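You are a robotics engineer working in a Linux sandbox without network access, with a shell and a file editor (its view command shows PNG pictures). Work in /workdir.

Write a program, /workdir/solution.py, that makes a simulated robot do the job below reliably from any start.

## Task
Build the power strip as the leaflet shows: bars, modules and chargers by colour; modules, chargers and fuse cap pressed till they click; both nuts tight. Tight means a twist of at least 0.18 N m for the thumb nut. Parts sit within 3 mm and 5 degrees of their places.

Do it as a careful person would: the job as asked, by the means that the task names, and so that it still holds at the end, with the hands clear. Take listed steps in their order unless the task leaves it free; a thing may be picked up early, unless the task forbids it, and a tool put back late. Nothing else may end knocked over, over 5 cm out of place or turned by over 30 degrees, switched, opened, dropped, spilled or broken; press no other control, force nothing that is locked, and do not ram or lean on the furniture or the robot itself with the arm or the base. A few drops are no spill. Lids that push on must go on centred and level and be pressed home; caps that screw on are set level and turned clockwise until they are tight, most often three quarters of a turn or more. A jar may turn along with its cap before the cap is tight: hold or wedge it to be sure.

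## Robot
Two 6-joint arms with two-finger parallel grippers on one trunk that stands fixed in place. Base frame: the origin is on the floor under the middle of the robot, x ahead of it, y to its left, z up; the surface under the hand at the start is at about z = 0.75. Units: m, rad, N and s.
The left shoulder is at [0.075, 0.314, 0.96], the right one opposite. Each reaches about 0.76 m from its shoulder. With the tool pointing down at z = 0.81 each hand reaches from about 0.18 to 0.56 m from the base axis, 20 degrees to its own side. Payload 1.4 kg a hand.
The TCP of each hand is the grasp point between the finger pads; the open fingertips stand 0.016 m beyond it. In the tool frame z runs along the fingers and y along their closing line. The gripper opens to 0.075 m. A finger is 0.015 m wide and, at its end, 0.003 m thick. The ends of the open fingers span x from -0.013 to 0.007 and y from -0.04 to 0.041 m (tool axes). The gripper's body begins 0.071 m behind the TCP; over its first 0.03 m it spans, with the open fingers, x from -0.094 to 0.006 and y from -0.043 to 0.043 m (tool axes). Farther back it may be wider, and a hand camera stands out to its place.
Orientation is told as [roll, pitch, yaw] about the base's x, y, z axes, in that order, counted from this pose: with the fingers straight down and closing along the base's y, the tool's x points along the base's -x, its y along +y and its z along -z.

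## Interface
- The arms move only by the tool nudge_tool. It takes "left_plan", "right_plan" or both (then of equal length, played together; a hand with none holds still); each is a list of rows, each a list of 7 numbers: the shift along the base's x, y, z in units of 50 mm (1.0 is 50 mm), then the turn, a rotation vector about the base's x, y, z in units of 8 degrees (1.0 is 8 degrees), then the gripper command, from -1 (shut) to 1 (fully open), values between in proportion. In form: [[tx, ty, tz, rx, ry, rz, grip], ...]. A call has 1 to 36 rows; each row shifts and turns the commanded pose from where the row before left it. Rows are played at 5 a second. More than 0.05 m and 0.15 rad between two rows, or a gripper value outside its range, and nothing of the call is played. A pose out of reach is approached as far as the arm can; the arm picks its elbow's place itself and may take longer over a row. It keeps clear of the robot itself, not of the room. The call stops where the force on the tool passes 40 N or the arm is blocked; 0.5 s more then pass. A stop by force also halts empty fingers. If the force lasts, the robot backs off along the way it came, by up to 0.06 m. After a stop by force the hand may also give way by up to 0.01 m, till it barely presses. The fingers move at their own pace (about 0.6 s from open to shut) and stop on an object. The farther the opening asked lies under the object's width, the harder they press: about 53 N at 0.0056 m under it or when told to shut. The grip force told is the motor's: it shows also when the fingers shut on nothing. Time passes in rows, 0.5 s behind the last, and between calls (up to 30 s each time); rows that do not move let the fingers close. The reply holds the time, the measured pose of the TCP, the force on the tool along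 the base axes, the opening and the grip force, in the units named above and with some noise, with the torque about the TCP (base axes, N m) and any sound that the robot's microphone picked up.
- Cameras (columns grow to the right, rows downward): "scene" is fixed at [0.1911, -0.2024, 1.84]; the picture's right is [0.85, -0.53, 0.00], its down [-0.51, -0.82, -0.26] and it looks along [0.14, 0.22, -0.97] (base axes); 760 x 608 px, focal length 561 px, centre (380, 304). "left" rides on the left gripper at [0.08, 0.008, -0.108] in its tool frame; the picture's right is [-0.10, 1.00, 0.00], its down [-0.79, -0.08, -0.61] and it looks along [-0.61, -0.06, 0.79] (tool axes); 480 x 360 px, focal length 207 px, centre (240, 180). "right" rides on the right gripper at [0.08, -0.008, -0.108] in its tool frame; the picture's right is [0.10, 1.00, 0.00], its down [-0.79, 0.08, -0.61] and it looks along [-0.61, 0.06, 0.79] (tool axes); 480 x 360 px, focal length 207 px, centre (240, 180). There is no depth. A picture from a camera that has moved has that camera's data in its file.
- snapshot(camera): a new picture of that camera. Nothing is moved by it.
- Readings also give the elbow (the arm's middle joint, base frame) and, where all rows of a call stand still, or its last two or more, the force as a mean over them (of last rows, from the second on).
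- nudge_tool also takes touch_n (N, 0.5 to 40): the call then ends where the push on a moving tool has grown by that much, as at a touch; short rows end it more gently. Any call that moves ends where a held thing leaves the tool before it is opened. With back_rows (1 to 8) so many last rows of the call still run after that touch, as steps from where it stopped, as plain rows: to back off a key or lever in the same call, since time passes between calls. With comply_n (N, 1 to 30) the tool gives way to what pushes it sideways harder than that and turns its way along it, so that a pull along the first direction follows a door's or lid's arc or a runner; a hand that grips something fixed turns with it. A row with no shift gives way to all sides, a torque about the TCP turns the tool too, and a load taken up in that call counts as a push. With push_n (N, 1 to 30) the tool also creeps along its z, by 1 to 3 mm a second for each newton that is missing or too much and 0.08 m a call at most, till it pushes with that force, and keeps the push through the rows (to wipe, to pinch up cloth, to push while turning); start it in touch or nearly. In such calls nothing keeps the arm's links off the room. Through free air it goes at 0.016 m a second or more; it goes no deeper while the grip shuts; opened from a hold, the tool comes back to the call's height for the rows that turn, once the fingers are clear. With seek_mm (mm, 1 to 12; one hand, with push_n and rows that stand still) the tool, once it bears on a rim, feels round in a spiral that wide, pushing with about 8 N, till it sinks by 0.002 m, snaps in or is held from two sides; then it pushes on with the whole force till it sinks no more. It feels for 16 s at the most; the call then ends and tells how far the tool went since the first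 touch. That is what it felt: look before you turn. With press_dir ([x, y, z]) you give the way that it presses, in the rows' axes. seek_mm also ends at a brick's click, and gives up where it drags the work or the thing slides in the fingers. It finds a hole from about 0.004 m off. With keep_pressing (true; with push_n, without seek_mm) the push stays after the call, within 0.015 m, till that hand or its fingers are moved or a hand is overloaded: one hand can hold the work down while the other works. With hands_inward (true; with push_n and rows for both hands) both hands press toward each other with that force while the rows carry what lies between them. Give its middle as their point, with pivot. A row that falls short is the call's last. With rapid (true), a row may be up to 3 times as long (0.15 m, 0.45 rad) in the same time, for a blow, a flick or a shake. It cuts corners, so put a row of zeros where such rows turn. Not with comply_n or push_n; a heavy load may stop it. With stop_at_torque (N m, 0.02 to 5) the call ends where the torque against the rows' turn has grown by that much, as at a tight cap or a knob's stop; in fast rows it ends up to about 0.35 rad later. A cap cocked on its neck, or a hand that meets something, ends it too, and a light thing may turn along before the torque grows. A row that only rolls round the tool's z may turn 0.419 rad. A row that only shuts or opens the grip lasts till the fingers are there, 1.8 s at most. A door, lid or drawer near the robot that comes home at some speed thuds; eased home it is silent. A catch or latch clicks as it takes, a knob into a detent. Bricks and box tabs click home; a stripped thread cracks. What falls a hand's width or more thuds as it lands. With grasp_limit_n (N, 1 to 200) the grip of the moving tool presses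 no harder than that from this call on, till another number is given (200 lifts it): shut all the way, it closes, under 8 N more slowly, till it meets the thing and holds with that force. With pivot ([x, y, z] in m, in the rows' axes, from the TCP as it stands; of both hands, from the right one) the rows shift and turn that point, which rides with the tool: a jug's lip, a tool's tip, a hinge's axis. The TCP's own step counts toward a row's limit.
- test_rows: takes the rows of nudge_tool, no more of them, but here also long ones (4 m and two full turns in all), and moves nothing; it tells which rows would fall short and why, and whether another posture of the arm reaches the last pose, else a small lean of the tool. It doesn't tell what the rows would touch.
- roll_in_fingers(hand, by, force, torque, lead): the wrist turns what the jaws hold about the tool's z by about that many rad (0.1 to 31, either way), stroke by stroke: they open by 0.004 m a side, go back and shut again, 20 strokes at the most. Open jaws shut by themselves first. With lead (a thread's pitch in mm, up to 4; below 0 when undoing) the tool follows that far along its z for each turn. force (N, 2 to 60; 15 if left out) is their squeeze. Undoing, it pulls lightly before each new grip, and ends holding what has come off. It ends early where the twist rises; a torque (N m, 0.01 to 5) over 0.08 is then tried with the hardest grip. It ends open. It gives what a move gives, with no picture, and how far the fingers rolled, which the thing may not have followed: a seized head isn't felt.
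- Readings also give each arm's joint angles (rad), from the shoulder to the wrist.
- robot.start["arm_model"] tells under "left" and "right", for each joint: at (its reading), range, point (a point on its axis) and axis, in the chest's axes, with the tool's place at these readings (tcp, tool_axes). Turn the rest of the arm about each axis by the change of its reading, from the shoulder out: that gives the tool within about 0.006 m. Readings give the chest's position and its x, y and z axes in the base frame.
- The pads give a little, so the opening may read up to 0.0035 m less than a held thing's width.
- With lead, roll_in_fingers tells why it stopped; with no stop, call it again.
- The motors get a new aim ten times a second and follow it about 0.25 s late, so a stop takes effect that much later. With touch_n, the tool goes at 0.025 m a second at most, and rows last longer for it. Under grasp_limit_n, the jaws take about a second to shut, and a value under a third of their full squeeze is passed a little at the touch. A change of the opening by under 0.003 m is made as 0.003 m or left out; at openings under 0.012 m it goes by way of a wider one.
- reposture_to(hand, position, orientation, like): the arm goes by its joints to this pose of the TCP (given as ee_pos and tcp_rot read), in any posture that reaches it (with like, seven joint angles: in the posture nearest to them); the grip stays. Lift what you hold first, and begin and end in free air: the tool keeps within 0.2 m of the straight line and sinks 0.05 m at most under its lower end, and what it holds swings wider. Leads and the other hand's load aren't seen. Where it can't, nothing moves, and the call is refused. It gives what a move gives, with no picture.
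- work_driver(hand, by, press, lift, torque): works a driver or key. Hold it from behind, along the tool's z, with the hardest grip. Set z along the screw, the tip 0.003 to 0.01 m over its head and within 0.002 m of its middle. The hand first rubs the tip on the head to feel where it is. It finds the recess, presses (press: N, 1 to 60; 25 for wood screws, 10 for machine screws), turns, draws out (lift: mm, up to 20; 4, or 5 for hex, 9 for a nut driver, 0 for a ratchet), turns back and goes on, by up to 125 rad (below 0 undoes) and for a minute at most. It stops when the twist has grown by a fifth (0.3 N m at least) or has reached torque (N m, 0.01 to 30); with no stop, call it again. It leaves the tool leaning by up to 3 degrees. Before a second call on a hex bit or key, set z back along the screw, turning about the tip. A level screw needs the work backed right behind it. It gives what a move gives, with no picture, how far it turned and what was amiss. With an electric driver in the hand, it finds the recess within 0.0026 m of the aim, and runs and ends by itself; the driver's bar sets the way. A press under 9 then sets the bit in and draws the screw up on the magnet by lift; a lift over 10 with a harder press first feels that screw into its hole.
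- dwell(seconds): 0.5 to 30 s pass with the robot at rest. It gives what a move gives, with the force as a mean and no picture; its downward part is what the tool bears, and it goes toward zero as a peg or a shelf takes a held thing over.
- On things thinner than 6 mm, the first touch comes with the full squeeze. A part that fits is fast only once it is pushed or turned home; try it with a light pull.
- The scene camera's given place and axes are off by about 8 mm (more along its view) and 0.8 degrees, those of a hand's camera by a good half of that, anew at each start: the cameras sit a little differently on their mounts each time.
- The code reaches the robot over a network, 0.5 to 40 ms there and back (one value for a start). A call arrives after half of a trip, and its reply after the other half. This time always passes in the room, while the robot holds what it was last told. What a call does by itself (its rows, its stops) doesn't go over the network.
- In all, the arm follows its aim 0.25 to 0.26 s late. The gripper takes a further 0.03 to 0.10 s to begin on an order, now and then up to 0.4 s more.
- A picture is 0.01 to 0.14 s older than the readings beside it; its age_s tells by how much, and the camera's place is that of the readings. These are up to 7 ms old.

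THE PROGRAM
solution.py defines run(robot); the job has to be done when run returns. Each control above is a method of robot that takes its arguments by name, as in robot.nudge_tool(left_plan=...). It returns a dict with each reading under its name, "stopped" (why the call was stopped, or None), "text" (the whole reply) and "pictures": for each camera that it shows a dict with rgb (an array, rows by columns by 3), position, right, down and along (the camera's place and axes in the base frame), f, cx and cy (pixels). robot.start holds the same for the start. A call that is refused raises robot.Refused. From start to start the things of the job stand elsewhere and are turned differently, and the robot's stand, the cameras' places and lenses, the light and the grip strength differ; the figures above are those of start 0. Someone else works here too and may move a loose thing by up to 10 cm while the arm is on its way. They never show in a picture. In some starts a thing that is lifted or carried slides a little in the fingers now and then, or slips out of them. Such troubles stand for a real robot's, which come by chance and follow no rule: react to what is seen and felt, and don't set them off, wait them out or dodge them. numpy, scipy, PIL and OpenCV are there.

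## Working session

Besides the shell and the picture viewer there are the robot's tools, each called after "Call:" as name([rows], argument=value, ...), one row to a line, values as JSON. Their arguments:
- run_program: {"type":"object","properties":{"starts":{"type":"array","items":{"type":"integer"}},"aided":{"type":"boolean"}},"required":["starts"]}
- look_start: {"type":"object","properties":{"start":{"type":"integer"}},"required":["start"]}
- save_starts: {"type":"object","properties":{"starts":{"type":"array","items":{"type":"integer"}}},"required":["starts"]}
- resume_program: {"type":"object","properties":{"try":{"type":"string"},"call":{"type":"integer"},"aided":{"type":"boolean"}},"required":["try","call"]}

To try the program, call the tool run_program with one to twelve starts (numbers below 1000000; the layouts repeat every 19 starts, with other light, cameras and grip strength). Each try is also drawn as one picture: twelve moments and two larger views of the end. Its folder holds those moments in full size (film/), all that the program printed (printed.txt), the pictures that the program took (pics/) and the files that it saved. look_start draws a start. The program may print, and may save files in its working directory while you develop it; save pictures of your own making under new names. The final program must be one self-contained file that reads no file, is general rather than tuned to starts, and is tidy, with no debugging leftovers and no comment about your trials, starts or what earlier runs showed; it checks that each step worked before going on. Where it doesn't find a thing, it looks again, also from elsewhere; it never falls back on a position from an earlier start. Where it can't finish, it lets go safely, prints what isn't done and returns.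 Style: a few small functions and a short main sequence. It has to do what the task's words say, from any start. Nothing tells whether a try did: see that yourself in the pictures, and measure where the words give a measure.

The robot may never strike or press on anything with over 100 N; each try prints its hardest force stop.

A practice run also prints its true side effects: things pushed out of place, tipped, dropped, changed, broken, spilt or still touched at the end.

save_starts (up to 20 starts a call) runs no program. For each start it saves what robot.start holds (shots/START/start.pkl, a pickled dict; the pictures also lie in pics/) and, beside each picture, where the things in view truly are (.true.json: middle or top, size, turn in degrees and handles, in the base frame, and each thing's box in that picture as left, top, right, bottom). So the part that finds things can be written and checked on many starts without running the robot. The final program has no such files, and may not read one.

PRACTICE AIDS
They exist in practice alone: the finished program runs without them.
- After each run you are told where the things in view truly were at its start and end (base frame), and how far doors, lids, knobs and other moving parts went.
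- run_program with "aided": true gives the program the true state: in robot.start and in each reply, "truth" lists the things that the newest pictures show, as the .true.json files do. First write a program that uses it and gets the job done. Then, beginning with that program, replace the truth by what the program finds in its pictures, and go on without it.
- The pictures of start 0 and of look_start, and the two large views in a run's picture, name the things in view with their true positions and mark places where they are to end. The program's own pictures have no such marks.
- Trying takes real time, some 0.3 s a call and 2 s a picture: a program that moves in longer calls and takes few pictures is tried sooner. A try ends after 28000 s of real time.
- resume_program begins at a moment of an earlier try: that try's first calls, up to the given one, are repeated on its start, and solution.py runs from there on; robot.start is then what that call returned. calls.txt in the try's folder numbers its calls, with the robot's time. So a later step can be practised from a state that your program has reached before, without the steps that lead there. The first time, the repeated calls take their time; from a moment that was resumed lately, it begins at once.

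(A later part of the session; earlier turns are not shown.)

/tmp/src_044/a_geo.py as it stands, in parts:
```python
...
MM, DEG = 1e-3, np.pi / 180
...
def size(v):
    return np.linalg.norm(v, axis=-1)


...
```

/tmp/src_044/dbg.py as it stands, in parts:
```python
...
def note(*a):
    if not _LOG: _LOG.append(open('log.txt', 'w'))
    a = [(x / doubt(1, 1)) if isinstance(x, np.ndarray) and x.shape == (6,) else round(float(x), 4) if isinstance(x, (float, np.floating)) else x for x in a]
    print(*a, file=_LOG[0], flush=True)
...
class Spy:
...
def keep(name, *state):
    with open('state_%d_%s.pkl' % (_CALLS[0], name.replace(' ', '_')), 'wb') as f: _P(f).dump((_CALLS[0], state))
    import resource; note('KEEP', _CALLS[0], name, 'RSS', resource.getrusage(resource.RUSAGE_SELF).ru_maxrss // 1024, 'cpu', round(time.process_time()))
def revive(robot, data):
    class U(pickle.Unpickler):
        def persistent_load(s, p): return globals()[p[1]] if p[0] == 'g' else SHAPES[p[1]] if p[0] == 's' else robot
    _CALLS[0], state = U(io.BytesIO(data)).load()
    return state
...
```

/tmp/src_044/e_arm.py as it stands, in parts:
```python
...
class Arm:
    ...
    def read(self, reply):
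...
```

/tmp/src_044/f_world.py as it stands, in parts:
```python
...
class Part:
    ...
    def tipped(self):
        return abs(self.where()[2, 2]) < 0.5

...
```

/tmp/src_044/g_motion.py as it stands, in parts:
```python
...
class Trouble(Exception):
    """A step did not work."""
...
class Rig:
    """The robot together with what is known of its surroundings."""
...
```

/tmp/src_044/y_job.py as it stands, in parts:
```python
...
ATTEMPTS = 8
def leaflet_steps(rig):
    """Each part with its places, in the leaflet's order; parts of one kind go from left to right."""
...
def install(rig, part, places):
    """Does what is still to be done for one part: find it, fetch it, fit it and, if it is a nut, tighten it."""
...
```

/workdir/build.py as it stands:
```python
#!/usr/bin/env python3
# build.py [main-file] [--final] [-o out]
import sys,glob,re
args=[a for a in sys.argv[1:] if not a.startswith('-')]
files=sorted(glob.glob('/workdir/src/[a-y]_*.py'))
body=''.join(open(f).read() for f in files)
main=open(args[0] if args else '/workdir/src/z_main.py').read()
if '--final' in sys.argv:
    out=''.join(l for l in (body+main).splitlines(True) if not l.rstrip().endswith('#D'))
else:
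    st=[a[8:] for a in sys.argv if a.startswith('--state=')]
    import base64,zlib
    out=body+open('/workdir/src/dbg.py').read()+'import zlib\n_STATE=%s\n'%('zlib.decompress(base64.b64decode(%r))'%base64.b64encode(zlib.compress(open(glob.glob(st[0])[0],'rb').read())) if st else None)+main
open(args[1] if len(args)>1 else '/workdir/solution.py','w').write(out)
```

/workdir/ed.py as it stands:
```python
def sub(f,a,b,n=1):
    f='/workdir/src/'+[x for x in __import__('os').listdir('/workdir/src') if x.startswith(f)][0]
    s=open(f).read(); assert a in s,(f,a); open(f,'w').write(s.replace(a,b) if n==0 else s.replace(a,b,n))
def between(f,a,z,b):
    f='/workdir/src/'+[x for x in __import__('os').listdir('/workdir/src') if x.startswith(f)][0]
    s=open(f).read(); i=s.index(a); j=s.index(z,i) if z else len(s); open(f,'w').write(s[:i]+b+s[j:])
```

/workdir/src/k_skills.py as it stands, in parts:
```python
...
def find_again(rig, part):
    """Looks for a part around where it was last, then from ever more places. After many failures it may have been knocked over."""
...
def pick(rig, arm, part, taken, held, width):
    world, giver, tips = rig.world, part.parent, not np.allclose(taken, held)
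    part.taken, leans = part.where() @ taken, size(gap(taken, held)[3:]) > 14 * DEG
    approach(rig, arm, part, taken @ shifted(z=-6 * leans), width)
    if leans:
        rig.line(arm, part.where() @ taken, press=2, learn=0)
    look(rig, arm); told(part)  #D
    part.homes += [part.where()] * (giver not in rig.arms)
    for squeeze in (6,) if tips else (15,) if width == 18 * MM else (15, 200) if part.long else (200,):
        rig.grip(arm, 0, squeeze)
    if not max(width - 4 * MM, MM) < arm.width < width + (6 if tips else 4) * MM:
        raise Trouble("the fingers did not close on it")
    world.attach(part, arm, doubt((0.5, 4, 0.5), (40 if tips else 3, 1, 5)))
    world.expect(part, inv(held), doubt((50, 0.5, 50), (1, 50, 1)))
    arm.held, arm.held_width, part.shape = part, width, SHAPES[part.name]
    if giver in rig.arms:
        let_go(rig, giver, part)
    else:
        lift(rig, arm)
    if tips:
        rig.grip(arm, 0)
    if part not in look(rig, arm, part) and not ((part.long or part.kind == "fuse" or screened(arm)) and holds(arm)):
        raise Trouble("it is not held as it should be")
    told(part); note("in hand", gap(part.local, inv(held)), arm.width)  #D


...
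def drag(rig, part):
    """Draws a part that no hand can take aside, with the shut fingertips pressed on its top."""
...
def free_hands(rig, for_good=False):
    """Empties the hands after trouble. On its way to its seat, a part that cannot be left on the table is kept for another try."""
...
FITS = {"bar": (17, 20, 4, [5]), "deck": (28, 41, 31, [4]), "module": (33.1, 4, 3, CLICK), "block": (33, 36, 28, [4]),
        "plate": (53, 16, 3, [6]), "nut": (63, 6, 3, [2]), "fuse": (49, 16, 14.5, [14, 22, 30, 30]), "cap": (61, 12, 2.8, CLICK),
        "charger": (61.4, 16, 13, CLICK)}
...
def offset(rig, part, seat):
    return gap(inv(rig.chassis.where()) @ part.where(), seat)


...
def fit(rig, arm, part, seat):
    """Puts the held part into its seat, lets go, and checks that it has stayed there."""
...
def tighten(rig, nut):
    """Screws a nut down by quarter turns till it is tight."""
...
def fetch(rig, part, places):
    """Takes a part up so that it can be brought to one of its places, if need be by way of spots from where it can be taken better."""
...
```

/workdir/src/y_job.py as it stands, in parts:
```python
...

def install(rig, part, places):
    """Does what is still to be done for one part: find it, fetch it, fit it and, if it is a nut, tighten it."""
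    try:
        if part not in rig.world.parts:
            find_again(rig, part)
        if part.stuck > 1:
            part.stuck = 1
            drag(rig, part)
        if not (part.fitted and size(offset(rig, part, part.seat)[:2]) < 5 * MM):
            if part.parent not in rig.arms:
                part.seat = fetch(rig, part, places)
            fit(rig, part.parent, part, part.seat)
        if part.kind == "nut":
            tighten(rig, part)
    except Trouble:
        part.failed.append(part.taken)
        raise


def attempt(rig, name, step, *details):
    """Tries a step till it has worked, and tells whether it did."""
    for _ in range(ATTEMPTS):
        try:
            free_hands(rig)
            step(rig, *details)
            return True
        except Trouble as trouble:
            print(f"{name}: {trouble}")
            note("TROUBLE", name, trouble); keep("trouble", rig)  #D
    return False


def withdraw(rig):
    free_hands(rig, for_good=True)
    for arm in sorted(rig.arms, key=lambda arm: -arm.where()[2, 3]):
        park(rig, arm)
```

```bash
cd /workdir && ./sm 044_start168 | cut -c1-900; ./st 044_start168 'install brown bar' 110 '^see|shot|miss|route|KEEP|^#' 180
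```

```text
== 168 L16 #4187: broBA <<brown bar dropped>> greBA <<green bar dropped>> <<green bar it does not go in>> <<green bar it does not go in>> <<green bar it does not go in>> <<green bar it does not go in>> <<green bar it does not go in>> <<green bar it does not go in>> <<green bar it does not go in>> bluBA <<blue bar it is not where it was>> <<blue bar no hand can bring it to its place>> <<blue bar it is not where it was>> <<blue bar the hand cannot get there>> <<blue bar no hand can bring it to its place>> <<blue bar it does not go in>> <<blue bar it does not go in>> <<blue bar it has missed its clips>> DE <<deck dropped>>:h1:h1:h1:h1:h1:h3:h1 {#2860 3 (left hand): the held thing left the tool; the commanded pose is now the } <<deck the arm was stopped>>:h1:h1:h1:h1:h3 <<deck it does not go in>> <<deck it does not go in>>:h1 <<deck it does not go in>> <<deck it does not go in>> <<deck it do
===== install brown bar
way brown bar 8.2409 [(0, 1913, 1)] 4 2
 TRUE brown bar est [600.8 259.8 761. ] 92.6 true {[0.596, 0.262, 0.761], 'yaw': -87.0, 'tilt': 0}
 TRUE brown bar est [597.8 259.6 787.5] 92.5 true {[0.593, 0.262, 0.787], 'yaw': -87.0, 'tilt': 7}
in hand [0.3 -0.1 -1.7 -0.2 0.1 0.2] 0.0024
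DROP brown bar 9 35 [539.6 177.3 810.6] on chassis [-131.4 62.3 60.6] 0.0
 TRUE brown bar est [539.6 177.3 810.6] 38.3 true {[0.539, 0.213, 0.769], 'yaw': -120.0, 'tilt': 95}
 TRUE brown bar est [539.6 177.3 810.6] 38.3 true {[0.539, 0.213, 0.769], 'yaw': -120.0, 'tilt': 95}
TROUBLE brown bar dropped
discover brown bar [0.29, 0.27, 0.27, 0.16, 0.08]
discover brown bar [0.19, 0.19, 0.04, 0.04, 0.04]
discover brown bar [0.21, 0.21, 0.12, 0.04, 0.04]
guess brown bar [539.6 177.3 780.2] [-0. -0. 1.] 0.1372
guess brown bar [539.6 177.3 780.2] [-0. -0. 1.] 0.5203
guess brown bar [539.6 177.3 780.2] [-0. -0. 1.] 0.4362
guess brown bar [545. 187.5 760.5] [0. 0. 1.] 0.249
guess brown bar [545. 187.5 751.6] [0. 1. 0.] 0.5349
guess brown bar [590. 257.5 760.5] [0. 0. 1.] 0.3227
guess brown bar [590. 257.5 751.6] [0. 1. 0.] 0.5313
guess brown bar [572.5 230. 760.5] [0. 0. 1.] 0.4243
guess brown bar [572.5 230. 751.6] [0. 1. 0.] 0.517
guess brown bar [500. 107.5 760.5] [0. 0. 1.] 0.3033
guess brown bar [500. 107.5 751.6] [0. 1. 0.] 0.485
guess brown bar [590. 257.5 760.5] [0. 0. 1.] 0.3227
guess brown bar [590. 257.5 751.6] [0. 1. 0.] 0.5313
guess brown bar [552.5 200. 760.5] [0. 0. 1.] 0.4715
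guess brown bar [552.5 200. 751.6] [0. 1. 0.] 0.604
guess brown bar [545. 197.5 759.6] [0. 1. 0.] 0.7925
guess brown bar [587.5 262.5 759.6] [0. 1. 0.] 0.6301
guess brown bar [492.5 105. 759.6] [0. 1. 0.] 0.5701
way brown bar 27.126 [(0, 4599, 1)] 1 2
 TRUE brown bar est [552.5 204.9 769.6] 52.1 true {[0.554, 0.215, 0.77], 'yaw': -127.0, 'tilt': 95}
 TRUE brown bar est [553.2 213.1 799.2] 52.1 true {[0.551, 0.218, 0.799], 'yaw': -128.0, 'tilt': 94}
in hand [-7.8 0.2 -1.1 0.1 -1. -0.3] 0.0175
way brown bar 12.5386 [(1, 220, 3)] 4 2
 TRUE brown bar est [346.8 -56.5 865.2] 41.0 true {[0.346, -0.052, 0.865], 'yaw': -138.0, 'tilt': 139}
 TRUE brown bar est [347.3 -57.4 865. ] 41.2 true {[0.347, -0.052, 0.864], 'yaw': -138.0, 'tilt': 138}
in hand [-2.1 0.2 -1.9 0.1 -0.2 -0.2] 0.0024
 off 42.4 [2.7 -1.7 20.3 -0.5 -0.7 -0.1] [0. 0.] False [5.1 2.6 -0.1]
 off 20.3 [-0.3 0.1 18.8 0.1 0.1 0.1] [0. 0.] False [-1.7 -1.2 0.1]
 off 20.4 [-0.6 0.8 16.8 0.1 0.1 0.1] [0. 0.] False [-0.1 -0.6 0.4]
 off 17.0 [-1.2 1. 16.8 0.2 0.2 0.1] [0. 0.] False [0.4 -0.4 0.8]
 off 17.2 [-0.5 0.2 13.4 0.1 0.1 0.1] [0. 0.] False [0.4 0.1 0. ]
 off 13.6 [-0.1 -0.2 12.1 0.1 -0. 0. ] [0. 0.] False [0.2 0.6 0.6]
 off 12.7 [-0.7 -0. 8.4 0.2 0.1 0.2] [0. 0.] False [-0.2 0.3 0. ]
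 off 8.6 [-0.7 0.1 4.9 -0. -0.1 0.1] [0. 0.] False [0.7 0. 0.5]
 off 4.7 [-0.5 -0.6 1.7 -0. 0.1 -0. ] [0. 0.] False [0.1 -0.8 -0.6]
 off [-0.4 -1.1 0.6 -0.3 0.1 0.2]
PRESSED False 5 [-0.7 -1. -0.7 -0.6 1.1 0.1]
PLACED brown bar True [-0.7 -0.6 -0.4 -0.6 0. 0.1]
 TRUE brown bar est [463.1 42.7 766.5] 92.3 true None
 TRUE chassis est [482.7 42.7 785.4] -87.7 true None
===== install green bar
way green bar 12.626 [(0, 2469, 3)] 4 3
 TRUE green bar est [633.6 260.5 762.1] 92.6 true None
 TRUE green bar est [629.4 260.3 788.2] 92.9 true None
in hand [-0.1 0.2 -1.3 0.7 0.1 -0.5] 0.0022
DROP green bar 6 14 [554.5 123.4 819.4] on chassis [-77.6 75.3 69.5] 0.0
 TRUE green bar est [554.5 123.4 819.4] 92.2 true None
 TRUE green bar est [554.5 123.4 819.4] 92.2 true None
TROUBLE green bar dropped
discover green bar [0.38, 0.24, 0.24, 0.12, 0.12]
discover green bar [0.57, 0.07, 0.04, 0.03, 0.03]
discover green bar [0.57, 0.08, 0.07, 0.07, 0.07]
guess green bar [554.5 123.4 762. ] [-0. -0.1 1. ] 0.1039
guess green bar [554.5 123.4 762. ] [-0. -0.1 1. ] 0.1962
guess green bar [554.5 123.4 762. ] [-0. -0.1 1. ] 0.3924
guess green bar [585. 180. 760.5] [0. 0. 1.] 0.5874
guess green bar [585. 180. 751.6] [0. 1. 0.] 0.6524
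guess green bar [582.5 237.5 760.5] [0. 0. 1.] 0.6036
guess green bar [582.5 237.5 751.6] [0. 1. 0.] 0.4933
guess green bar [580. 267.5 760.5] [0. 0. 1.] 0.6193
guess green bar [580. 267.5 751.6] [0. 1. 0.] 0.504
guess green bar [587.5 182.5 760.5] [0. 0. 1.] 0.583
guess green bar [587.5 182.5 751.6] [0. 1. 0.] 0.6563
guess green bar [585. 177.5 759.6] [0. 1. 0.] 0.6607
way green bar 17.9397 [(0, 3322, 1)] 1 2
 TRUE green bar est [581. 179.6 762.5] 92.5 true None
 TRUE green bar est [574.8 179.4 785.6] 92.2 true None
in hand [0.5 -1.1 -2.8 -0.4 0.5 0. ] 0.0204
way green bar 13.8428 [(1, 221, 3)] 4 2
 TRUE green bar est [347.5 -57.7 859.2] 38.3 true None
 TRUE green bar est [348.2 -59. 858.7] 40.0 true {[0.347, -0.054, 0.857], 'yaw': -142.0, 'tilt': 136}
in hand [-0.7 -0.1 -3.9 -0.6 2.4 -0.4] 0.0024
 off 46.5 [0.1 0.3 30. 0.2 0.2 -0.1] [0. 0.] False [0.3 1.1 0.6]
 off 30.5 [0.9 -0.3 23.5 0.1 -0.5 0.1] [0. 0.] False [0.6 0.1 1. ]
 off 24.8 [-1.3 -0.7 22.2 -0. 0.1 -0.1] [0. 0.] False [2.1 0.3 0.9]
 off 22.7 [-2. 0.8 23. 0.4 0.5 0. ] [0. 0.] False [2.7 1.9 0.1]
 off 24.3 [-1.5 0.1 20.9 0.3 0.5 0. ] [0. 0.] False [0.1 -0.5 0.8]
 off 22.5 [-1.7 1. 22.1 0.3 0.5 0. ] [0. 0.] False [-1.4 -0.6 1. ]
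 off 23.0 [-1.7 1.1 20.1 0.5 0.5 0.1] [0. 0.] False [-0.1 -0.3 2.1]
 off 21.9 [-1.9 1.1 22. 0.5 0.8 0. ] [0. 0.] False [0.6 0.1 0.9]
 off 23.5 [-1.6 1.4 19.2 0.7 0.7 0. ] [0. 0.] False [2.3 1.3 1.2]
 off 21.6 [-1.3 0.8 22.6 0.6 0.8 0. ] [0. 0.] False [-1.5 -1.1 0.3]
 off 23.8 [-0.1 -0.2 22.2 0.2 0.2 0.1] [0. 0.] False [1. -0.1 1.3]
 off 22.8 [1.6 -2.2 24.7 -0.2 -0.1 0.1] [-0. 0.] True [4.3 3.2 0.7]
 off 24.2 [0.5 0.5 22.9 0.3 0.3 0. ] [-0. 0.] False [0.7 0.3 -0.3]
 off 24.9 [1. 0.9 21.9 0.2 0.3 -0.6] [-0. 0.] False [0.6 -0.5 2.5]
 off 22.3 [1.1 0.4 22.3 0.2 0.2 -0.1] [-0. 0.] False [0.1 0.4 1.4]
 off 23.2 [0.6 1. 19.6 0.5 0.4 -0.2] [-0. 0.] False [1.5 0.4 2.9]
 off 20.9 [0.5 0.7 22.6 0.4 0.3 -0.2] [-0. 0.] False [-1.9 -1.6 1.1]
 off 23.5 [-0.1 1.1 20.4 0.7 0.4 -0.2] [-0. 0.] False [1.3 0.3 2.6]
 off 21.5 [0.2 0.7 22.5 0.5 0.4 -0. ] [-0. 0.] False [-0.1 -0.8 0.5]
 off 23.9 [0.1 0.3 22.2 0.5 0.6 0. ] [-0. 0.] False [-1.3 0.1 1.2]
 off 23.2 [0.2 -3.4 26.3 -0.4 -0.3 0.1] [0.1 -0.5] True [-1.2 -1. 0.8]
 off 25.6 [0.1 -1.3 24.3 0.2 0.1 -0. ] [0.1 -0.5] False [-0.7 -0.5 0.4]
 off 24.8 [-1.1 0.1 21.6 0.6 0.5 -0.1] [0.1 -0.5] False [0.1 0.1 1. ]
 off 23.5 [-0.5 0.2 23. 0.6 0.4 -0.1] [0.1 -0.5] False [-1.8 -1.6 -1.1]
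 off 23.9 [-0.8 -0.2 22.6 0.5 0.4 -0. ] [0.1 -0.5] False [0.1 0.6 1.5]
 off 23.0 [1. -0.5 27.2 -0.1 0.2 -0.1] [0.6 0.6] True [-0.5 -0.3 -0.5]
```

```bash
cd /workdir && ./st 044_start168 'install green bar' 150 '^see|miss|route|KEEP|guess|discover' 200 | sed -n 60,125p; cat sh.py | head -50
```

```text
 TRUE green bar est [347.5 -57.7 859.2] 38.3 true None
#188 322.8 r 2 {G: 15} at [341.4 -70.5 864.4] lag [-1.8 -0.4 -1.3] F [-0.1 -0.1 0.7] w 2.6
#189 323.7 r 2 {G: 200} at [341.2 -70.3 864.4] lag [-1.6 -0.6 -1.3] F [0.3 0. 0.8] w 2.4
#190 324.7 l 2 {G: 200} at [377.7 -22.9 867.7] lag [1.3 -4.2 10.5] F [1. -0.5 -1. ] w 35.5
#191 326.3 l 5 at [356.4 -2.5 904. ] lag [-0.6 2.2 0.5] F [0.3 -1.9 -0.2] w 35.5
#192 shot 81 right
 TRUE green bar est [348.2 -59. 858.7] 40.0 true {[0.347, -0.054, 0.857], 'yaw': -142.0, 'tilt': 136}
in hand [-0.7 -0.1 -3.9 -0.6 2.4 -0.4] 0.0024
#193 331.4 l 22 at [260.6 478.2 951.8] lag [0.3 2.5 0.9] F [0. -0.9 -0.5] w 35.5
#194 338.1 r 30 at [482.3 27.7 815.4] lag [-0.9 2.1 -0.9] F [0.2 -0.1 0. ] w 2.4
#195 341.7 l 15 at [482.4 263.1 893. ] lag [3.2 -1.1 -2. ] F [-2. -0.1 -0.3] w 19.4
#196 shot 82 left
#197 shot 83 right
#198 shot 84 right
#199 shot 85 left
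#200 344.2 r 3 at [482.9 28.2 805.8] lag [-1.4 1.2 -1.7] F [0.3 1.1 0.6] w 2.4
 off 46.5 [0.1 0.3 30. 0.2 0.2 -0.1] [0. 0.] False [0.3 1.1 0.6]
#201 shot 86 right
#202 shot 87 left
#203 345.9 r 3 at [482.6 27.4 799.8] lag [-1.1 2. -1.4] F [0.6 0.1 1. ] w 2.4
 off 30.5 [0.9 -0.3 23.5 0.1 -0.5 0.1] [0. 0.] False [0.6 0.1 1. ]
#204 shot 88 right
#205 shot 89 left
#206 347.6 r 3 at [482.1 29.4 798.5] lag [-0.4 1.3 -0.1] F [2.1 0.3 0.9] w 2.4
 off 24.8 [-1.3 -0.7 22.2 -0. 0.1 -0.1] [0. 0.] False [2.1 0.3 0.9]
#207 shot 90 right
#208 shot 91 left
#209 349.3 r 3 at [483.6 30.1 799.6] lag [-0.1 -1.2 -5. ] F [2.7 1.9 0.1] w 2.4
 off 22.7 [-2. 0.8 23. 0.4 0.5 0. ] [0. 0.] False [2.7 1.9 0.1]
#210 shot 92 right
#211 shot 93 left
#212 350.9 r 3 at [482.9 29.7 797.5] lag [-0.2 -2.1 -5.1] F [0.1 -0.5 0.8] w 2.4
 off 24.3 [-1.5 0.1 20.9 0.3 0.5 0. ] [0. 0.] False [0.1 -0.5 0.8]
#213 shot 94 right
#214 shot 95 left
#215 352.7 r 3 at [483.8 29.9 798.7] lag [-1. -1.4 -4.3] F [-1.4 -0.6 1. ] w 2.4
 off 22.5 [-1.7 1. 22.1 0.3 0.5 0. ] [0. 0.] False [-1.4 -0.6 1. ]
#216 shot 96 right
#217 shot 97 left
#218 354.4 r 3 at [483.8 29.8 796.7] lag [-1.8 -2.9 -5.7] F [-0.1 -0.3 2.1] w 2.4
 off 23.0 [-1.7 1.1 20.1 0.5 0.5 0.1] [0. 0.] False [-0.1 -0.3 2.1]
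#219 shot 98 right
#220 shot 99 left
#221 356.1 r 3 at [483.9 30. 798.6] lag [-1.7 -1.8 -4.8] F [0.6 0.1 0.9] w 2.4
 off 21.9 [-1.9 1.1 22. 0.5 0.8 0. ] [0. 0.] False [0.6 0.1 0.9]
#222 shot 100 right
#223 shot 101 left
#224 357.7 r 3 at [484.2 29.7 795.9] lag [-3.2 -2.5 -4.2] F [2.3 1.3 1.2] w 2.4
 off 23.5 [-1.6 1.4 19.2 0.7 0.7 0. ] [0. 0.] False [2.3 1.3 1.2]
#225 shot 102 right
#226 shot 103 left
#227 359.4 r 3 at [483.6 29.4 799.3] lag [-1.6 -2.2 -5.7] F [-1.5 -1.1 0.3] w 2.4
 off 21.6 [-1.3 0.8 22.6 0.6 0.8 0. ] [0. 0.] False [-1.5 -1.1 0.3]
#228 shot 104 right
#229 shot 105 left
#230 361.1 r 3 at [482.7 28.2 799. ] lag [-1.7 -1.7 -7. ] F [1. -0.1 1.3] w 2.4
 off 23.8 [-0.1 -0.2 22.2 0.2 0.2 0.1] [0. 0.] False [1. -0.1 1.3]
#231 shot 106 right
#232 shot 107 left
#233 362.7 r 3 at [481. 24.2 801.7] lag [2.5 -0.1 7.1] F [4.3 3.2 0.7] w 2.4 felt [-3.9 -1.6 -10.3 -0.9 1.2 -0.2]
 off 22.8 [1.6 -2.2 24.7 -0.2 -0.1 0.1] [-0. 0.] True [4.3 3.2 0.7]
#234 shot 108 right
#235 shot 109 left
#236 364.3 r 3 at [483.6 25.4 799.8] lag [-0.3 -0.4 -1.9] F [0.7 0.3 -0.3] w 2.4
 off 24.2 [0.5 0.5 22.9 0.3 0.3 0. ] [-0. 0.] False [0.7 0.3 -0.3]
#237 shot 110 right
#!/usr/bin/env python3
# sh.py run idx... [-s scale] [-c x0,y0,x1,y1] [-f (fit first)] [-n (no overlay)]
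from lib import *
import sys,argparse,glob
ap=argparse.ArgumentParser(); ap.add_argument('run'); ap.add_argument('idx',nargs='+',type=int); ap.add_argument('-s',type=float,default=2); ap.add_argument('-c',default='0,0,480,360'); ap.add_argument('-f',action='store_true'); ap.add_argument('-n',action='store_true'); ap.add_argument('-k',type=int,default=2)
a=ap.parse_args(); S=sol(); S.note=lambda *x:print(*[(y/S.doubt(1,1)) if isinstance(y,np.ndarray) and y.shape==(6,) else y for y in x])
run=glob.glob('runs/'+a.run+'*')[0][5:]
sh=shots(run); x0,y0,x1,y1=map(int,a.c.split(',')); ims=[]
for i in a.idx:
    d=sh[i]; w,arm,v=world_of(S,d,run)
    if a.f:
        class R: world=w; view=staticmethod(lambda arm:v); chassis=w.parts[0]
        S.look(R,arm)
    im=cv2.warpAffine(d['pic']['rgb'],np.float32([[a.s,0,-x0*a.s],[0,a.s,-y0*a.s]]),(int((x1-x0)*a.s),int((y1-y0)*a.s)),flags=cv2.INTER_CUBIC)
    C=arm.where()@arm.mount
    for p in [] if a.n else w.parts:
        L=S.inv(C)@p.where(); e=S.visible_edges(v,p.shape,L,w.scene(C,p))
        if not len(e.points): continue
        o,wt,_=e.offsets(L,1.5)
        for u,ok in zip((v.pixels(S.apply(L,e.points))-[x0,y0])*a.s,(wt>0)&(abs(o)<.9)): cv2.circle(im,tuple(np.round(u*8).astype(int)),5,(0,255,255) if ok else (255,0,255),-1,cv2.LINE_AA,3)
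    cv2.putText(im,'%d #%d'%(i%len(sh),d['call']),(4,14),0,.5,(255,255,0))
    ims.append(im)
save('a.png',montage(ims,min(a.k,len(ims))))
```

```bash
cd /workdir && export OMP_NUM_THREADS=1 && python3 sh.py 044_start168 100 101 -s 2 -k 2
```

```text
(no output)
```

View /workdir/v/a.png

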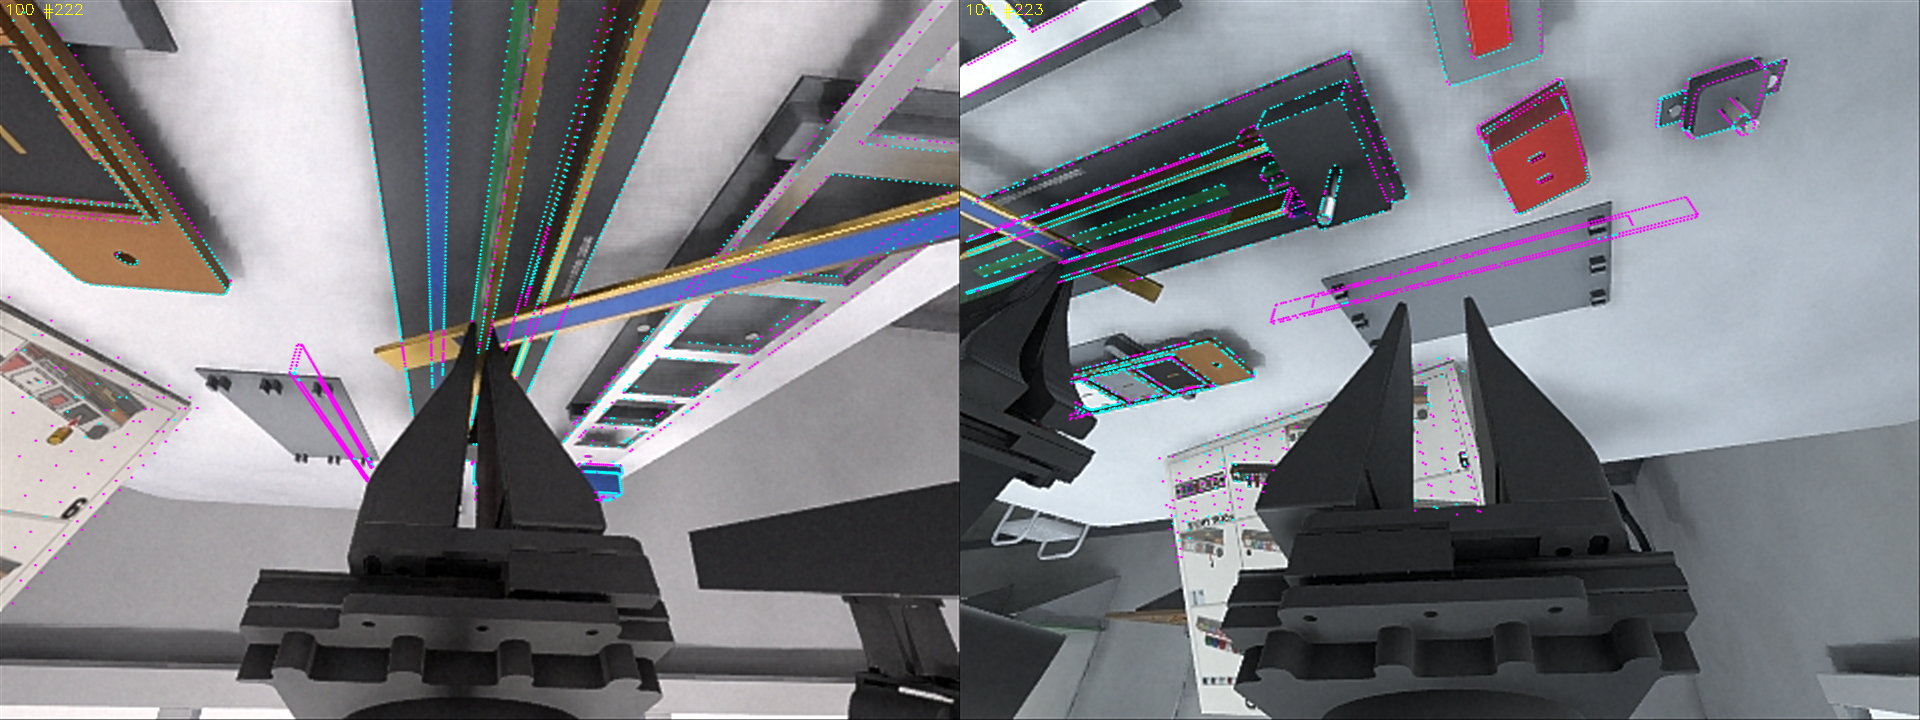

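```bash
cd /workdir && ./sm 044_start166 | cut -c1-700; ./st 044_start166 'DROP brown bar' 70 '^see|shot|miss|route|KEEP|guess|discover|lag.*w 75' 170; ./sm 044_start162 | cut -c1-1000
```

```text
== 166 L14 #1085: broBA <<brown bar dropped>> <<brown bar no hand can bring it to its place>> <<brown bar no hand can bring it to its place>> <<brown bar the fingers did not close on it>> <<brown bar no hand can bring it to its place>> <<brown bar no hand can bring it to its place>> <<brown bar no hand can bring it to its place>> {#215 3 (left hand): the held thing left the tool; the commanded pose is now the } <<brown bar the arm was stopped>> greBA <<green bar dropped>>:[ 2.6 -0.5 0.6 -0.1 0. 0.1] bluBA <<blue bar dropped>> DE blaMO:s22 endBL endBL facPL <<face plate dropped>>:h1 FU <<fuse dropped>> <<fuse the fingers did not close on it>> <<fuse it is not where it was>> <<fuse no hand can
DROP brown bar 5 14 [492.5 15. 825.1] on chassis [-88.5 61. 75.2] 0.0
 TRUE brown bar est [492.5 15. 825.1] 92.8 true {[0.533, 0.062, 0.753], 'yaw': -87.0, 'tilt': 90}
 TRUE brown bar est [492.5 15. 825.1] 92.8 true {[0.533, 0.062, 0.753], 'yaw': -87.0, 'tilt': 90}
TROUBLE brown bar dropped
#63 131.9 l 2 {G: 200} at [493.1 16.6 834.6] lag [-0.2 0. -1.5] F [0.7 -0.4 -0.1] w 15.1
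#64 133.5 l 5 at [494.7 15.4 879.2] lag [-0.1 1.2 -1.5] F [-1.6 0.5 -1. ] w 15.1
#65 138.5 l 22 at [260.6 478.9 949.6] lag [-1. 1.1 0.9] F [1.4 1. 0.3] w 15.1
#66 143.5 r 22 at [456.9 -89.2 950. ] lag [1.2 0.3 -1.6] F [-3.5 -1.3 -1.1] w 74.9
#68 146.9 r 14 at [325.3 -106. 927. ] lag [-0.1 1.4 1.2] F [1.7 1.1 -0.1] w 74.9
#70 151.8 r 21 at [262.8 -480.6 950.9] lag [-2.3 0.4 -0.5] F [0.7 -0.2 0.6] w 74.9
#71 156.8 l 22 at [453.2 80.7 945.5] lag [0. -0.4 -1. ] F [-1.6 0.7 -0.9] w 74.9
#73 159.8 l 12 at [328.6 73.1 916.7] lag [-1.8 -1. -0.1] F [1.8 -1.2 0.5] w 74.9
TROUBLE brown bar no hand can bring it to its place
#75 169.0 l 23 at [261. 477.3 948.9] lag [-1.8 3.1 1.1] F [-0.4 -0.8 -0.4] w 74.9
#76 173.8 r 21 at [470.4 -108. 914.8] lag [0.2 1.5 -1.5] F [-1.1 -0.4 0.2] w 74.9
#78 178.5 r 20 at [257.9 -477.9 950.3] lag [0.2 0.6 -0.2] F [1.5 -0.7 0.7] w 74.9
#79 183.3 l 21 at [460.8 106.1 912.8] lag [1.7 0.9 -1.3] F [-2.4 0.9 -1. ] w 74.9
#81 186.7 l 14 at [547.6 199.2 937.5] lag [0.1 1.7 -0.2] F [-2. 0.2 -0.5] w 74.9
#83 190.6 l 16 at [325.7 52.7 939.5] lag [-1.3 -0.3 1. ] F [0.8 -0.6 0.5] w 74.9
TROUBLE brown bar no hand can bring it to its place
#85 200.7 l 24 at [259.6 479.3 950.8] lag [-0.2 1.6 -0.1] F [0.2 0. 0.8] w 74.9
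#86 205.9 r 23 at [463.6 -63.4 943.9] lag [1.1 -0.1 -3.5] F [-0.7 -0.1 -0.1] w 74.9
#88 210.9 r 22 at [262.6 -480.1 948.5] lag [-1. 0.8 0.4] F [1.1 0.6 -0.3] w 74.9
#89 216.1 l 23 at [463.7 51.8 942.9] lag [0.1 0.3 -3.5] F [-1.9 1. -0.9] w 74.9
#91 218.5 l 9 at [542.5 230.4 935.8] lag [0.5 0.2 3. ] F [3.1 -0.5 0.8] w 74.9
#93 222.2 l 15 at [423.1 274.2 905.8] lag [1.6 0.6 0.9] F [2.5 -0.1 0.5] w 74.9
#95 229.2 l 13 at [529.4 65.4 790.7] lag [-1.3 1.9 -5.6] F [0.2 -0.2 0.7] w 0.0
#96 230.2 l 2 at [526.8 66.8 776.5] lag [-0.2 -0.4 -2.1] F [-0.9 -0.5 0.1] w 0.0
#97 231.1 l 2 at [528. 65.9 781.3] lag [1.3 -0.7 0.2] F [-1.2 0.6 -1. ] w 0.0
#98 232.6 l 5 at [524.5 67.8 770.7] lag [-5.3 1.6 -18.1] F [-1.1 1. 4.9] w 0.0
#99 234.8 l 8 at [533.6 74.5 771. ] lag [4.9 12.2 -16. ] F [0. -3.1 4.3] w 0.0 felt [-15.2 -7. -1.6 -0.7 2.7 -0.9]
#100 236.1 l 4 at [534.9 73.1 802.4] lag [1.2 1.6 2.9] F [-1.5 0.7 -0.2] w 0.0
#101 240.7 l 20 at [261.4 481.2 949.9] lag [-3.7 -0.5 -0.1] F [1. -0.3 0. ] w 0.0
#102 245.7 r 22 at [448.4 -81.3 911.7] lag [2.4 0.4 -2.5] F [-1.7 -0.8 -0.7] w 74.9
#104 250.5 r 21 at [261.7 -478.7 948.6] lag [-2.2 0.6 1. ] F [0.2 -0.4 0.1] w 74.9
#105 255.6 l 22 at [440.2 80.6 927.6] lag [3.6 -1.1 -2.6] F [-1.8 0.9 -0.4] w 74.9
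#107 258.2 l 10 at [544.8 198.3 927.4] lag [0.6 -0.1 -1.9] F [-1. 0.4 0.3] w 74.9
#109 262.2 l 17 at [313.9 96.2 932. ] lag [-1.4 -1. 0.8] F [2. -1.6 0.6] w 74.9
way brown bar 48.0983 [(0, 4701, 1)] 1 2
#111 270.9 l 17 at [536.2 108.2 802.6] lag [-0. 1.9 -4.5] F [-2.1 0.2 0.1] w 42.8
#113 272.4 l 3 at [531.1 112.3 777. ] lag [2.9 -0.4 3.3] F [-3.5 0.8 -0.4] w 23.8
#114 273.3 l 2 at [533.6 110.9 779.8] lag [1.2 0.1 2.9] F [2. -1. -0.2] w 23.8
#116 274.6 l 2 at [533.2 112.1 770.9] lag [-1.2 0.5 -2.5] F [2.6 0.5 0.3] w 23.8
#117 275.7 l 3 at [532.6 113. 768.5] lag [-8.3 4.3 -16.3] F [3.2 0.3 5.3] w 23.8
#118 277.0 l 4 at [533.7 113.3 768.7] lag [0.3 1.1 -8.4] F [-2.4 0.9 1.4] w 19.8
#119 278.1 l 3 at [533.4 113.6 767.6] lag [-7.2 9.6 -22.7] F [-2.9 0.6 6.6] w 19.8
 TRUE brown bar est [532.8 65.3 752.9] 93.0 true {[0.534, 0.063, 0.753], 'yaw': -87.0, 'tilt': 90}
#121 280.6 l 2 {G: 15} at [537.6 114.6 770.1] lag [-11.6 7. -23.6] F [-0.5 0. 5.3] w 0.0
TROUBLE brown bar the fingers did not close on it
#122 281.5 l 2 at [537.8 113.9 771.7] lag [-0. 0.9 -1.5] F [-1. 0.3 0.8] w 0.0
#123 282.6 l 2 {G: 200} at [538.8 114.2 772. ] lag [-0.9 0.8 -1.8] F [1.3 -0.3 0.1] w 6.1
#124 284.2 l 5 at [549.3 112.1 810.1] lag [-5.3 3.9 4.3] F [-0.2 0.1 -1.5] w 6.1 felt [7.1 -5.8 2.2 -1.1 -2.2 0.2]
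TROUBLE brown bar no hand can bring it to its place
#125 290.2 l 25 at [257.3 481.6 953.2] lag [-1. 0.9 -0.4] F [0.9 -0.2 -0.3] w 6.1
#126 295.0 r 21 at [468.2 -110. 930.9] lag [1.3 -0.9 0.5] F [-0.3 0.1 -0.2] w 74.9
#128 299.7 r 20 at [260.8 -480. 950.4] lag [0.6 0.1 0.5] F [-0.1 0.1 0.6] w 74.9
#129 304.9 l 23 at [453. 65. 941.9] lag [2.3 0.5 -2.2] F [-0.3 0.1 -0.5] w 74.5
#131 307.3 l 9 at [515.3 224.1 928.6] lag [1.5 0.9 0.9] F [2.5 -0.5 0.7] w 74.5
#133 310.1 l 11 at [322.9 62.3 950.1] lag [-0.5 0.8 0. ] F [0. -0.1 -0.3] w 74.5
#135 318.2 l 15 at [532.5 67. 789.2] lag [0.4 1.6 -2.5] F [-2.2 1.2 -0. ] w 0.0
#136 319.1 l 2 at [528.4 70.8 775.1] lag [3.1 0.7 5.1] F [2.1 -0.5 0.2] w 0.0
#137 320.1 l 2 at [530.5 69.1 779.1] lag [1.5 1.3 3.2] F [-1. 0.7 -0.2] w 0.0
#138 321.6 l 5 at [527.5 70.8 770.9] lag [-3.7 5.4 -17. ] F [-1.1 0.8 4.1] w 0.0
#139 323.7 l 8 at [538.8 80.7 771.4] lag [3.2 11.4 -15. ] F [1.5 -2.8 2.4] w 0.0 felt [-8.1 -8.9 5.2 -1.1 1.4 -0.3]
#140 325.1 l 4 at [539.3 81.3 800. ] lag [1.8 0.4 7.1] F [-0.2 -0.6 -1.3] w 0.0
#141 330.1 l 22 at [260.4 480.5 952. ] lag [-0.6 0.9 0.2] F [-0.8 -2. -0.6] w 0.0
#142 334.9 r 21 at [478.7 -105.1 947.7] lag [1.6 -0.7 -0.1] F [-1.1 -0.3 -0.8] w 74.9
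#144 339.5 r 20 at [262.8 -478.7 950.2] lag [-0.9 -1.1 0.9] F [1.2 0.5 1.1] w 74.9
#145 343.5 l 17 at [531.2 205.7 908.7] lag [0.7 0.9 -2.9] F [-2.8 0.3 -0.8] w 74.9
#147 345.8 l 8 at [443.8 81.2 943.2] lag [-2. 0. 0.3] F [0.3 -0.1 -0.2] w 74.9
== 162 L10 #851: broBA <<brown bar dropped>> greBA <<green bar dropped>> bluBA <<blue bar dropped>> DE blaMO:s22 endBL endBL facPL <<face plate dropped>> <<face plate it was not found>> <<face plate it was not found>> <<face plate it was not found>> <<face plate it is not where it was>> <<face plate it was not found>> <<face plate no hand can bring it to its place>> <<face plate no hand can bring it to its place>> FU <<fuse dropped>>:h1 fusCA <<fuse cap dropped>>:s22
```

```bash
cd /workdir && grep -h -B12 'in hand.* 0\.0\(1[5-9]\|2[01]\)' runs/0[34]*/log.txt | grep -A1 'TRUE.*bar' | grep 'in hand' | awk '{print $NF}' | sort | uniq -c; cat ed.py; cat exp/m_drop.py
```

```text
      2 0.0173
      4 0.0174
     11 0.0175
      3 0.0176
      3 0.0177
      1 0.0178
      1 0.0204
def sub(f,a,b,n=1):
    f='/workdir/src/'+[x for x in __import__('os').listdir('/workdir/src') if x.startswith(f)][0]
    s=open(f).read(); assert a in s,(f,a); open(f,'w').write(s.replace(a,b) if n==0 else s.replace(a,b,n))
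def between(f,a,z,b):
    f='/workdir/src/'+[x for x in __import__('os').listdir('/workdir/src') if x.startswith(f)][0]
    s=open(f).read(); i=s.index(a); j=s.index(z,i) if z else len(s); open(f,'w').write(s[:i]+b+s[j:])
def run(robot):
    robot = Spy(robot)
    try:
        if _STATE: rig, = revive(robot, _STATE)
        else:
            rig = Rig(robot); assert attempt(rig, 'survey', take_stock); rig.steps = leaflet_steps(rig); keep('stock', rig); note('MISSING', [p.name for p in rig.kit if p not in rig.world.parts])
        rng = np.random.default_rng(int(robot.start['pictures']['scene']['rgb'].sum()))
        _DROP.update(rng=rng, p=0.65, kinds=('module', 'block', 'nut', 'fuse', 'cap', 'charger'))
        while rig.steps:
            part, places = rig.steps[0]
            note('===== install', part.name)
            if not attempt(rig, part.name, install, part, places):
                print('FAILED', part.name); note('FAILED', part.name); attempt(rig, 'hands', withdraw); _DROP['f'] = _DROP.get('f', 0) + 1
                if _DROP['f'] > 2: break
            rig.steps.pop(0); keep(part.name, rig)
        attempt(rig, 'hands', withdraw)
        print('left', len(rig.steps), rig.steps[:1] and rig.steps[0][0].name)
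    except Exception as e:
        import traceback; note(traceback.format_exc()); print('EXC', repr(e)[:200])
```

```bash
cd /workdir && export OMP_NUM_THREADS=1 && cat > /tmp/e.py <<'EOF'
from ed import *
sub('k','''arm.width < width + (6 if tips else 4) * MM:
        raise''','''arm.width < width + (6 if tips else 1.8 if part.kind == "bar" else 4) * MM:
        part.stuck += part.kind == "bar" and part.tipped()
        raise''')
between('y','def install(rig','def withdraw','''def install(rig, part, places):
    """Does what is still to be done for one part: find it, fetch it, fit it and, if it is a nut, tighten it."""
    if part not in rig.world.parts:
        find_again(rig, part)
    if part.stuck > 1:
        part.stuck = 1
        drag(rig, part)
    if not (part.fitted and size(offset(rig, part, part.seat)[:2]) < 5 * MM):
        if part.parent not in rig.arms:
            part.seat = fetch(rig, part, places)
        fit(rig, part.parent, part, part.seat)
    if part.kind == "nut":
        tighten(rig, part)


def install_next(rig, steps):
    """Does the next step. A part that no hand could take waits till the others of its kind are out of its way."""
    steps.sort(key=lambda step: (list(FITS).index(step[0].kind), step[0].stuck > 0))
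    part, places = steps[0]
    part.failed or note("===== install", part.name)  #D
    try:
        install(rig, part, places)
    except Trouble as trouble:
        part.failed.append(part.taken)
        raise Trouble(f"{part.name}: {trouble}")
    steps.pop(0)
    keep(part.name, rig)  #D


def attempt(rig, step, *details):
    """Tries a step till it has worked, and tells whether it did."""
    for _ in range(ATTEMPTS):
        try:
            free_hands(rig)
            step(rig, *details)
            return True
        except Trouble as trouble:
            print(trouble)
            note("TROUBLE", trouble); keep("trouble", rig)  #D
    return False


''')
EOF
python3 -c "exec(open('/tmp/e.py').read())"
cat > src/z_final.py <<'EOF'
def run(robot):
    rig = Rig(robot)
    if attempt(rig, take_stock):
        steps = leaflet_steps(rig)
        all(attempt(rig, install_next, steps) for _ in range(len(steps)))
        print("Not done: " + ", ".join(part.name for part, _ in steps) if steps else "The power strip is built.")
    else:
        print("Not done: the whole power strip.")
    if not attempt(rig, withdraw):
        print("Not done: the hands are not clear.")
EOF
cat > src/z_final.py <<'EOF'
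def run(robot):
    rig = Rig(robot)
    steps = leaflet_steps(rig) if attempt(rig, take_stock) else []
    if steps and all(attempt(rig, install_next, steps) for _ in range(len(steps))):
        print("The power strip is built.")
    else:
        print("Not done:", ", ".join(part.name for part, _ in steps) or "the whole power strip")
    if not attempt(rig, withdraw):
        print("Not done: the hands are not clear")
EOF
cat > src/z_main.py <<'EOF'
def run(robot):
    robot = Spy(robot)
    try:
        if _STATE: rig, = revive(robot, _STATE)
        else:
            rig = Rig(robot); assert attempt(rig, take_stock); rig.steps = leaflet_steps(rig); keep('stock', rig); note('MISSING', [p.name for p in rig.kit if p not in rig.world.parts])
        while rig.steps and attempt(rig, install_next, rig.steps): pass
        attempt(rig, withdraw)
        print('left', len(rig.steps), rig.steps[:1] and rig.steps[0][0].name)
    except Exception as e:
        import traceback; note(traceback.format_exc()); print('EXC', repr(e)[:200])
EOF
cat exp/m_drop2.py; grep -h -A1 "G.*: 200\|grasp_limit_n': 200" runs/04*/log.txt | grep -o "w [3-6]\.[0-9]$" | sort | uniq -c | head -30; timeout 550 python3 t18.py 2>&1 | tail -30
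```

```text
def run(robot):
    robot = Spy(robot)
    try:
        if _STATE: rig, = revive(robot, _STATE)
        else:
            rig = Rig(robot); assert attempt(rig, 'survey', take_stock); rig.steps = leaflet_steps(rig); keep('stock', rig); note('MISSING', [p.name for p in rig.kit if p not in rig.world.parts])
        rng = np.random.default_rng(int(robot.start['pictures']['scene']['rgb'].sum()))
        _DROP.update(rng=rng, p=0.9, kinds=('bar', 'deck', 'plate', 'fuse', 'cap'))
        full = rng.random() < 0.5
        rig.steps = [s for s in rig.steps if s[0].kind in ('bar', 'deck', 'fuse', 'cap') + ('block', 'plate') * full or s[0].name == 'black module']
        while rig.steps:
            part, places = rig.steps[0]
            note('===== install', part.name)
            if not attempt(rig, part.name, install, part, places):
                print('FAILED', part.name); note('FAILED', part.name); attempt(rig, 'hands', withdraw); _DROP['f'] = _DROP.get('f', 0) + 1
                if _DROP['f'] > 2: break
            rig.steps.pop(0); keep(part.name, rig)
        attempt(rig, 'hands', withdraw)
        print('left', len(rig.steps), rig.steps[:1] and rig.steps[0][0].name)
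    except Exception as e:
        import traceback; note(traceback.format_exc()); print('EXC', repr(e)[:200])
      1 w 3.1
      5 w 3.8
      8 w 3.9
      3 w 4.0
      7 w 4.1
      2 w 4.2
     13 w 4.7
     21 w 4.8
      8 w 4.9
      2 w 5.1
      2 w 5.2
      8 w 5.3
      7 w 5.9
     20 w 6.0
      3 w 6.1
      1 w 6.5
  green bar 27.0  | l w3 [64, 0, 3] ln48 r27 e43 w-79 -> ln41 r0 e48 w-52
  blue bar 24.4  | l w3 [64, 0, 3] ln42 r9 e42 w-78 -> ln41 r0 e35 w-53
  deck 13.8  | r w5 [0, -10, 14] ln35 r0 e55 w0 -> ln35 r0 e90 w-18
  fuse cap 18.3  | l w20 [0, 0, 21] ln57 r0 e39 w6 -> ln56 r0 e108 w1
L6
L8
  green bar 7.2  | l w3 [0, 0, 3] ln24 r3 e44 w-68 -> ln23 r0 e62 w-41
L9
  brown bar 8.3  | l w3 [0, 0, 3] ln10 r-9 e44 w96 -> ln6 r0 e53 w-54
  green bar 13.9  | l w3 [0, 0, 3] ln21 r18 e43 w-80 -> ln12 r0 e53 w-57
  deck 11.1  | r w5 [0, 0, 14] ln23 r0 e43 w-11 -> ln24 r0 e62 w-35
L10
  green bar 17.1  | l w3 [0, 0, 3] ln24 r24 e41 w-90 -> ln0 r0 e61 w-58
  deck 14.4  | r w5 [0, -10, 14] ln35 r0 e61 w-17 -> ln36 r0 e45 w-38
L11
  brown bar 22.7  | l w3 [0, 0, 5] ln37 r30 e43 w-71 -> ln23 r0 e60 w-46
  green bar 12.7  | l w3 [0, 0, 3] ln26 r12 e40 w-65 -> ln23 r0 e51 w-47
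  deck 8.6  | r w56 [0, 0, 2] ln8 r-9 e47 w84 -> ln9 r-9 e59 w50
  white charger 15.8  | r w33 [-4, 0, 28] ln50 r0 e117 w-112 -> ln40 r0 e84 w-114
L14
  green bar 11.9  | l w3 [0, 0, 3] ln27 r12 e45 w-75 -> ln24 r0 e61 w-42
L17
  thumb nut 23.3  | r w28 [0, 0, 19] ln53 r0 e39 w22 -> ln54 r0 e117 w0
L18
  brown bar 14.4  | l w3 [0, 0, 3] ln33 r15 e42 w-77 -> ln29 r0 e47 w-52
  green bar 24.9  | l w3 [64, 0, 3] ln35 r27 e43 w-81 -> ln23 r0 e47 w-59
  blue bar 13.2  | l w3 [64, 0, 3] ln30 r6 e45 w-85 -> ln29 r0 e44 w-61
  deck 13.8  | r w5 [0, 0, 14] ln35 r0 e45 w-10 -> ln35 r0 e73 w-25
  face plate 7.6  | r w58 [-50, 0, 2] ln17 r0 e104 w-100 -> ln18 r0 e46 w-102
L2
```

```bash
cd /workdir && export OMP_NUM_THREADS=1 && python3 build.py && python3 -c "import solution" && rm -rf /tmp/src_045 && cp -r src /tmp/src_045 && df -h /workdir | tail -1 && du -sh runs
```

```text
/dev/vda        252G   27G   56G  33% /
25G	runs
```

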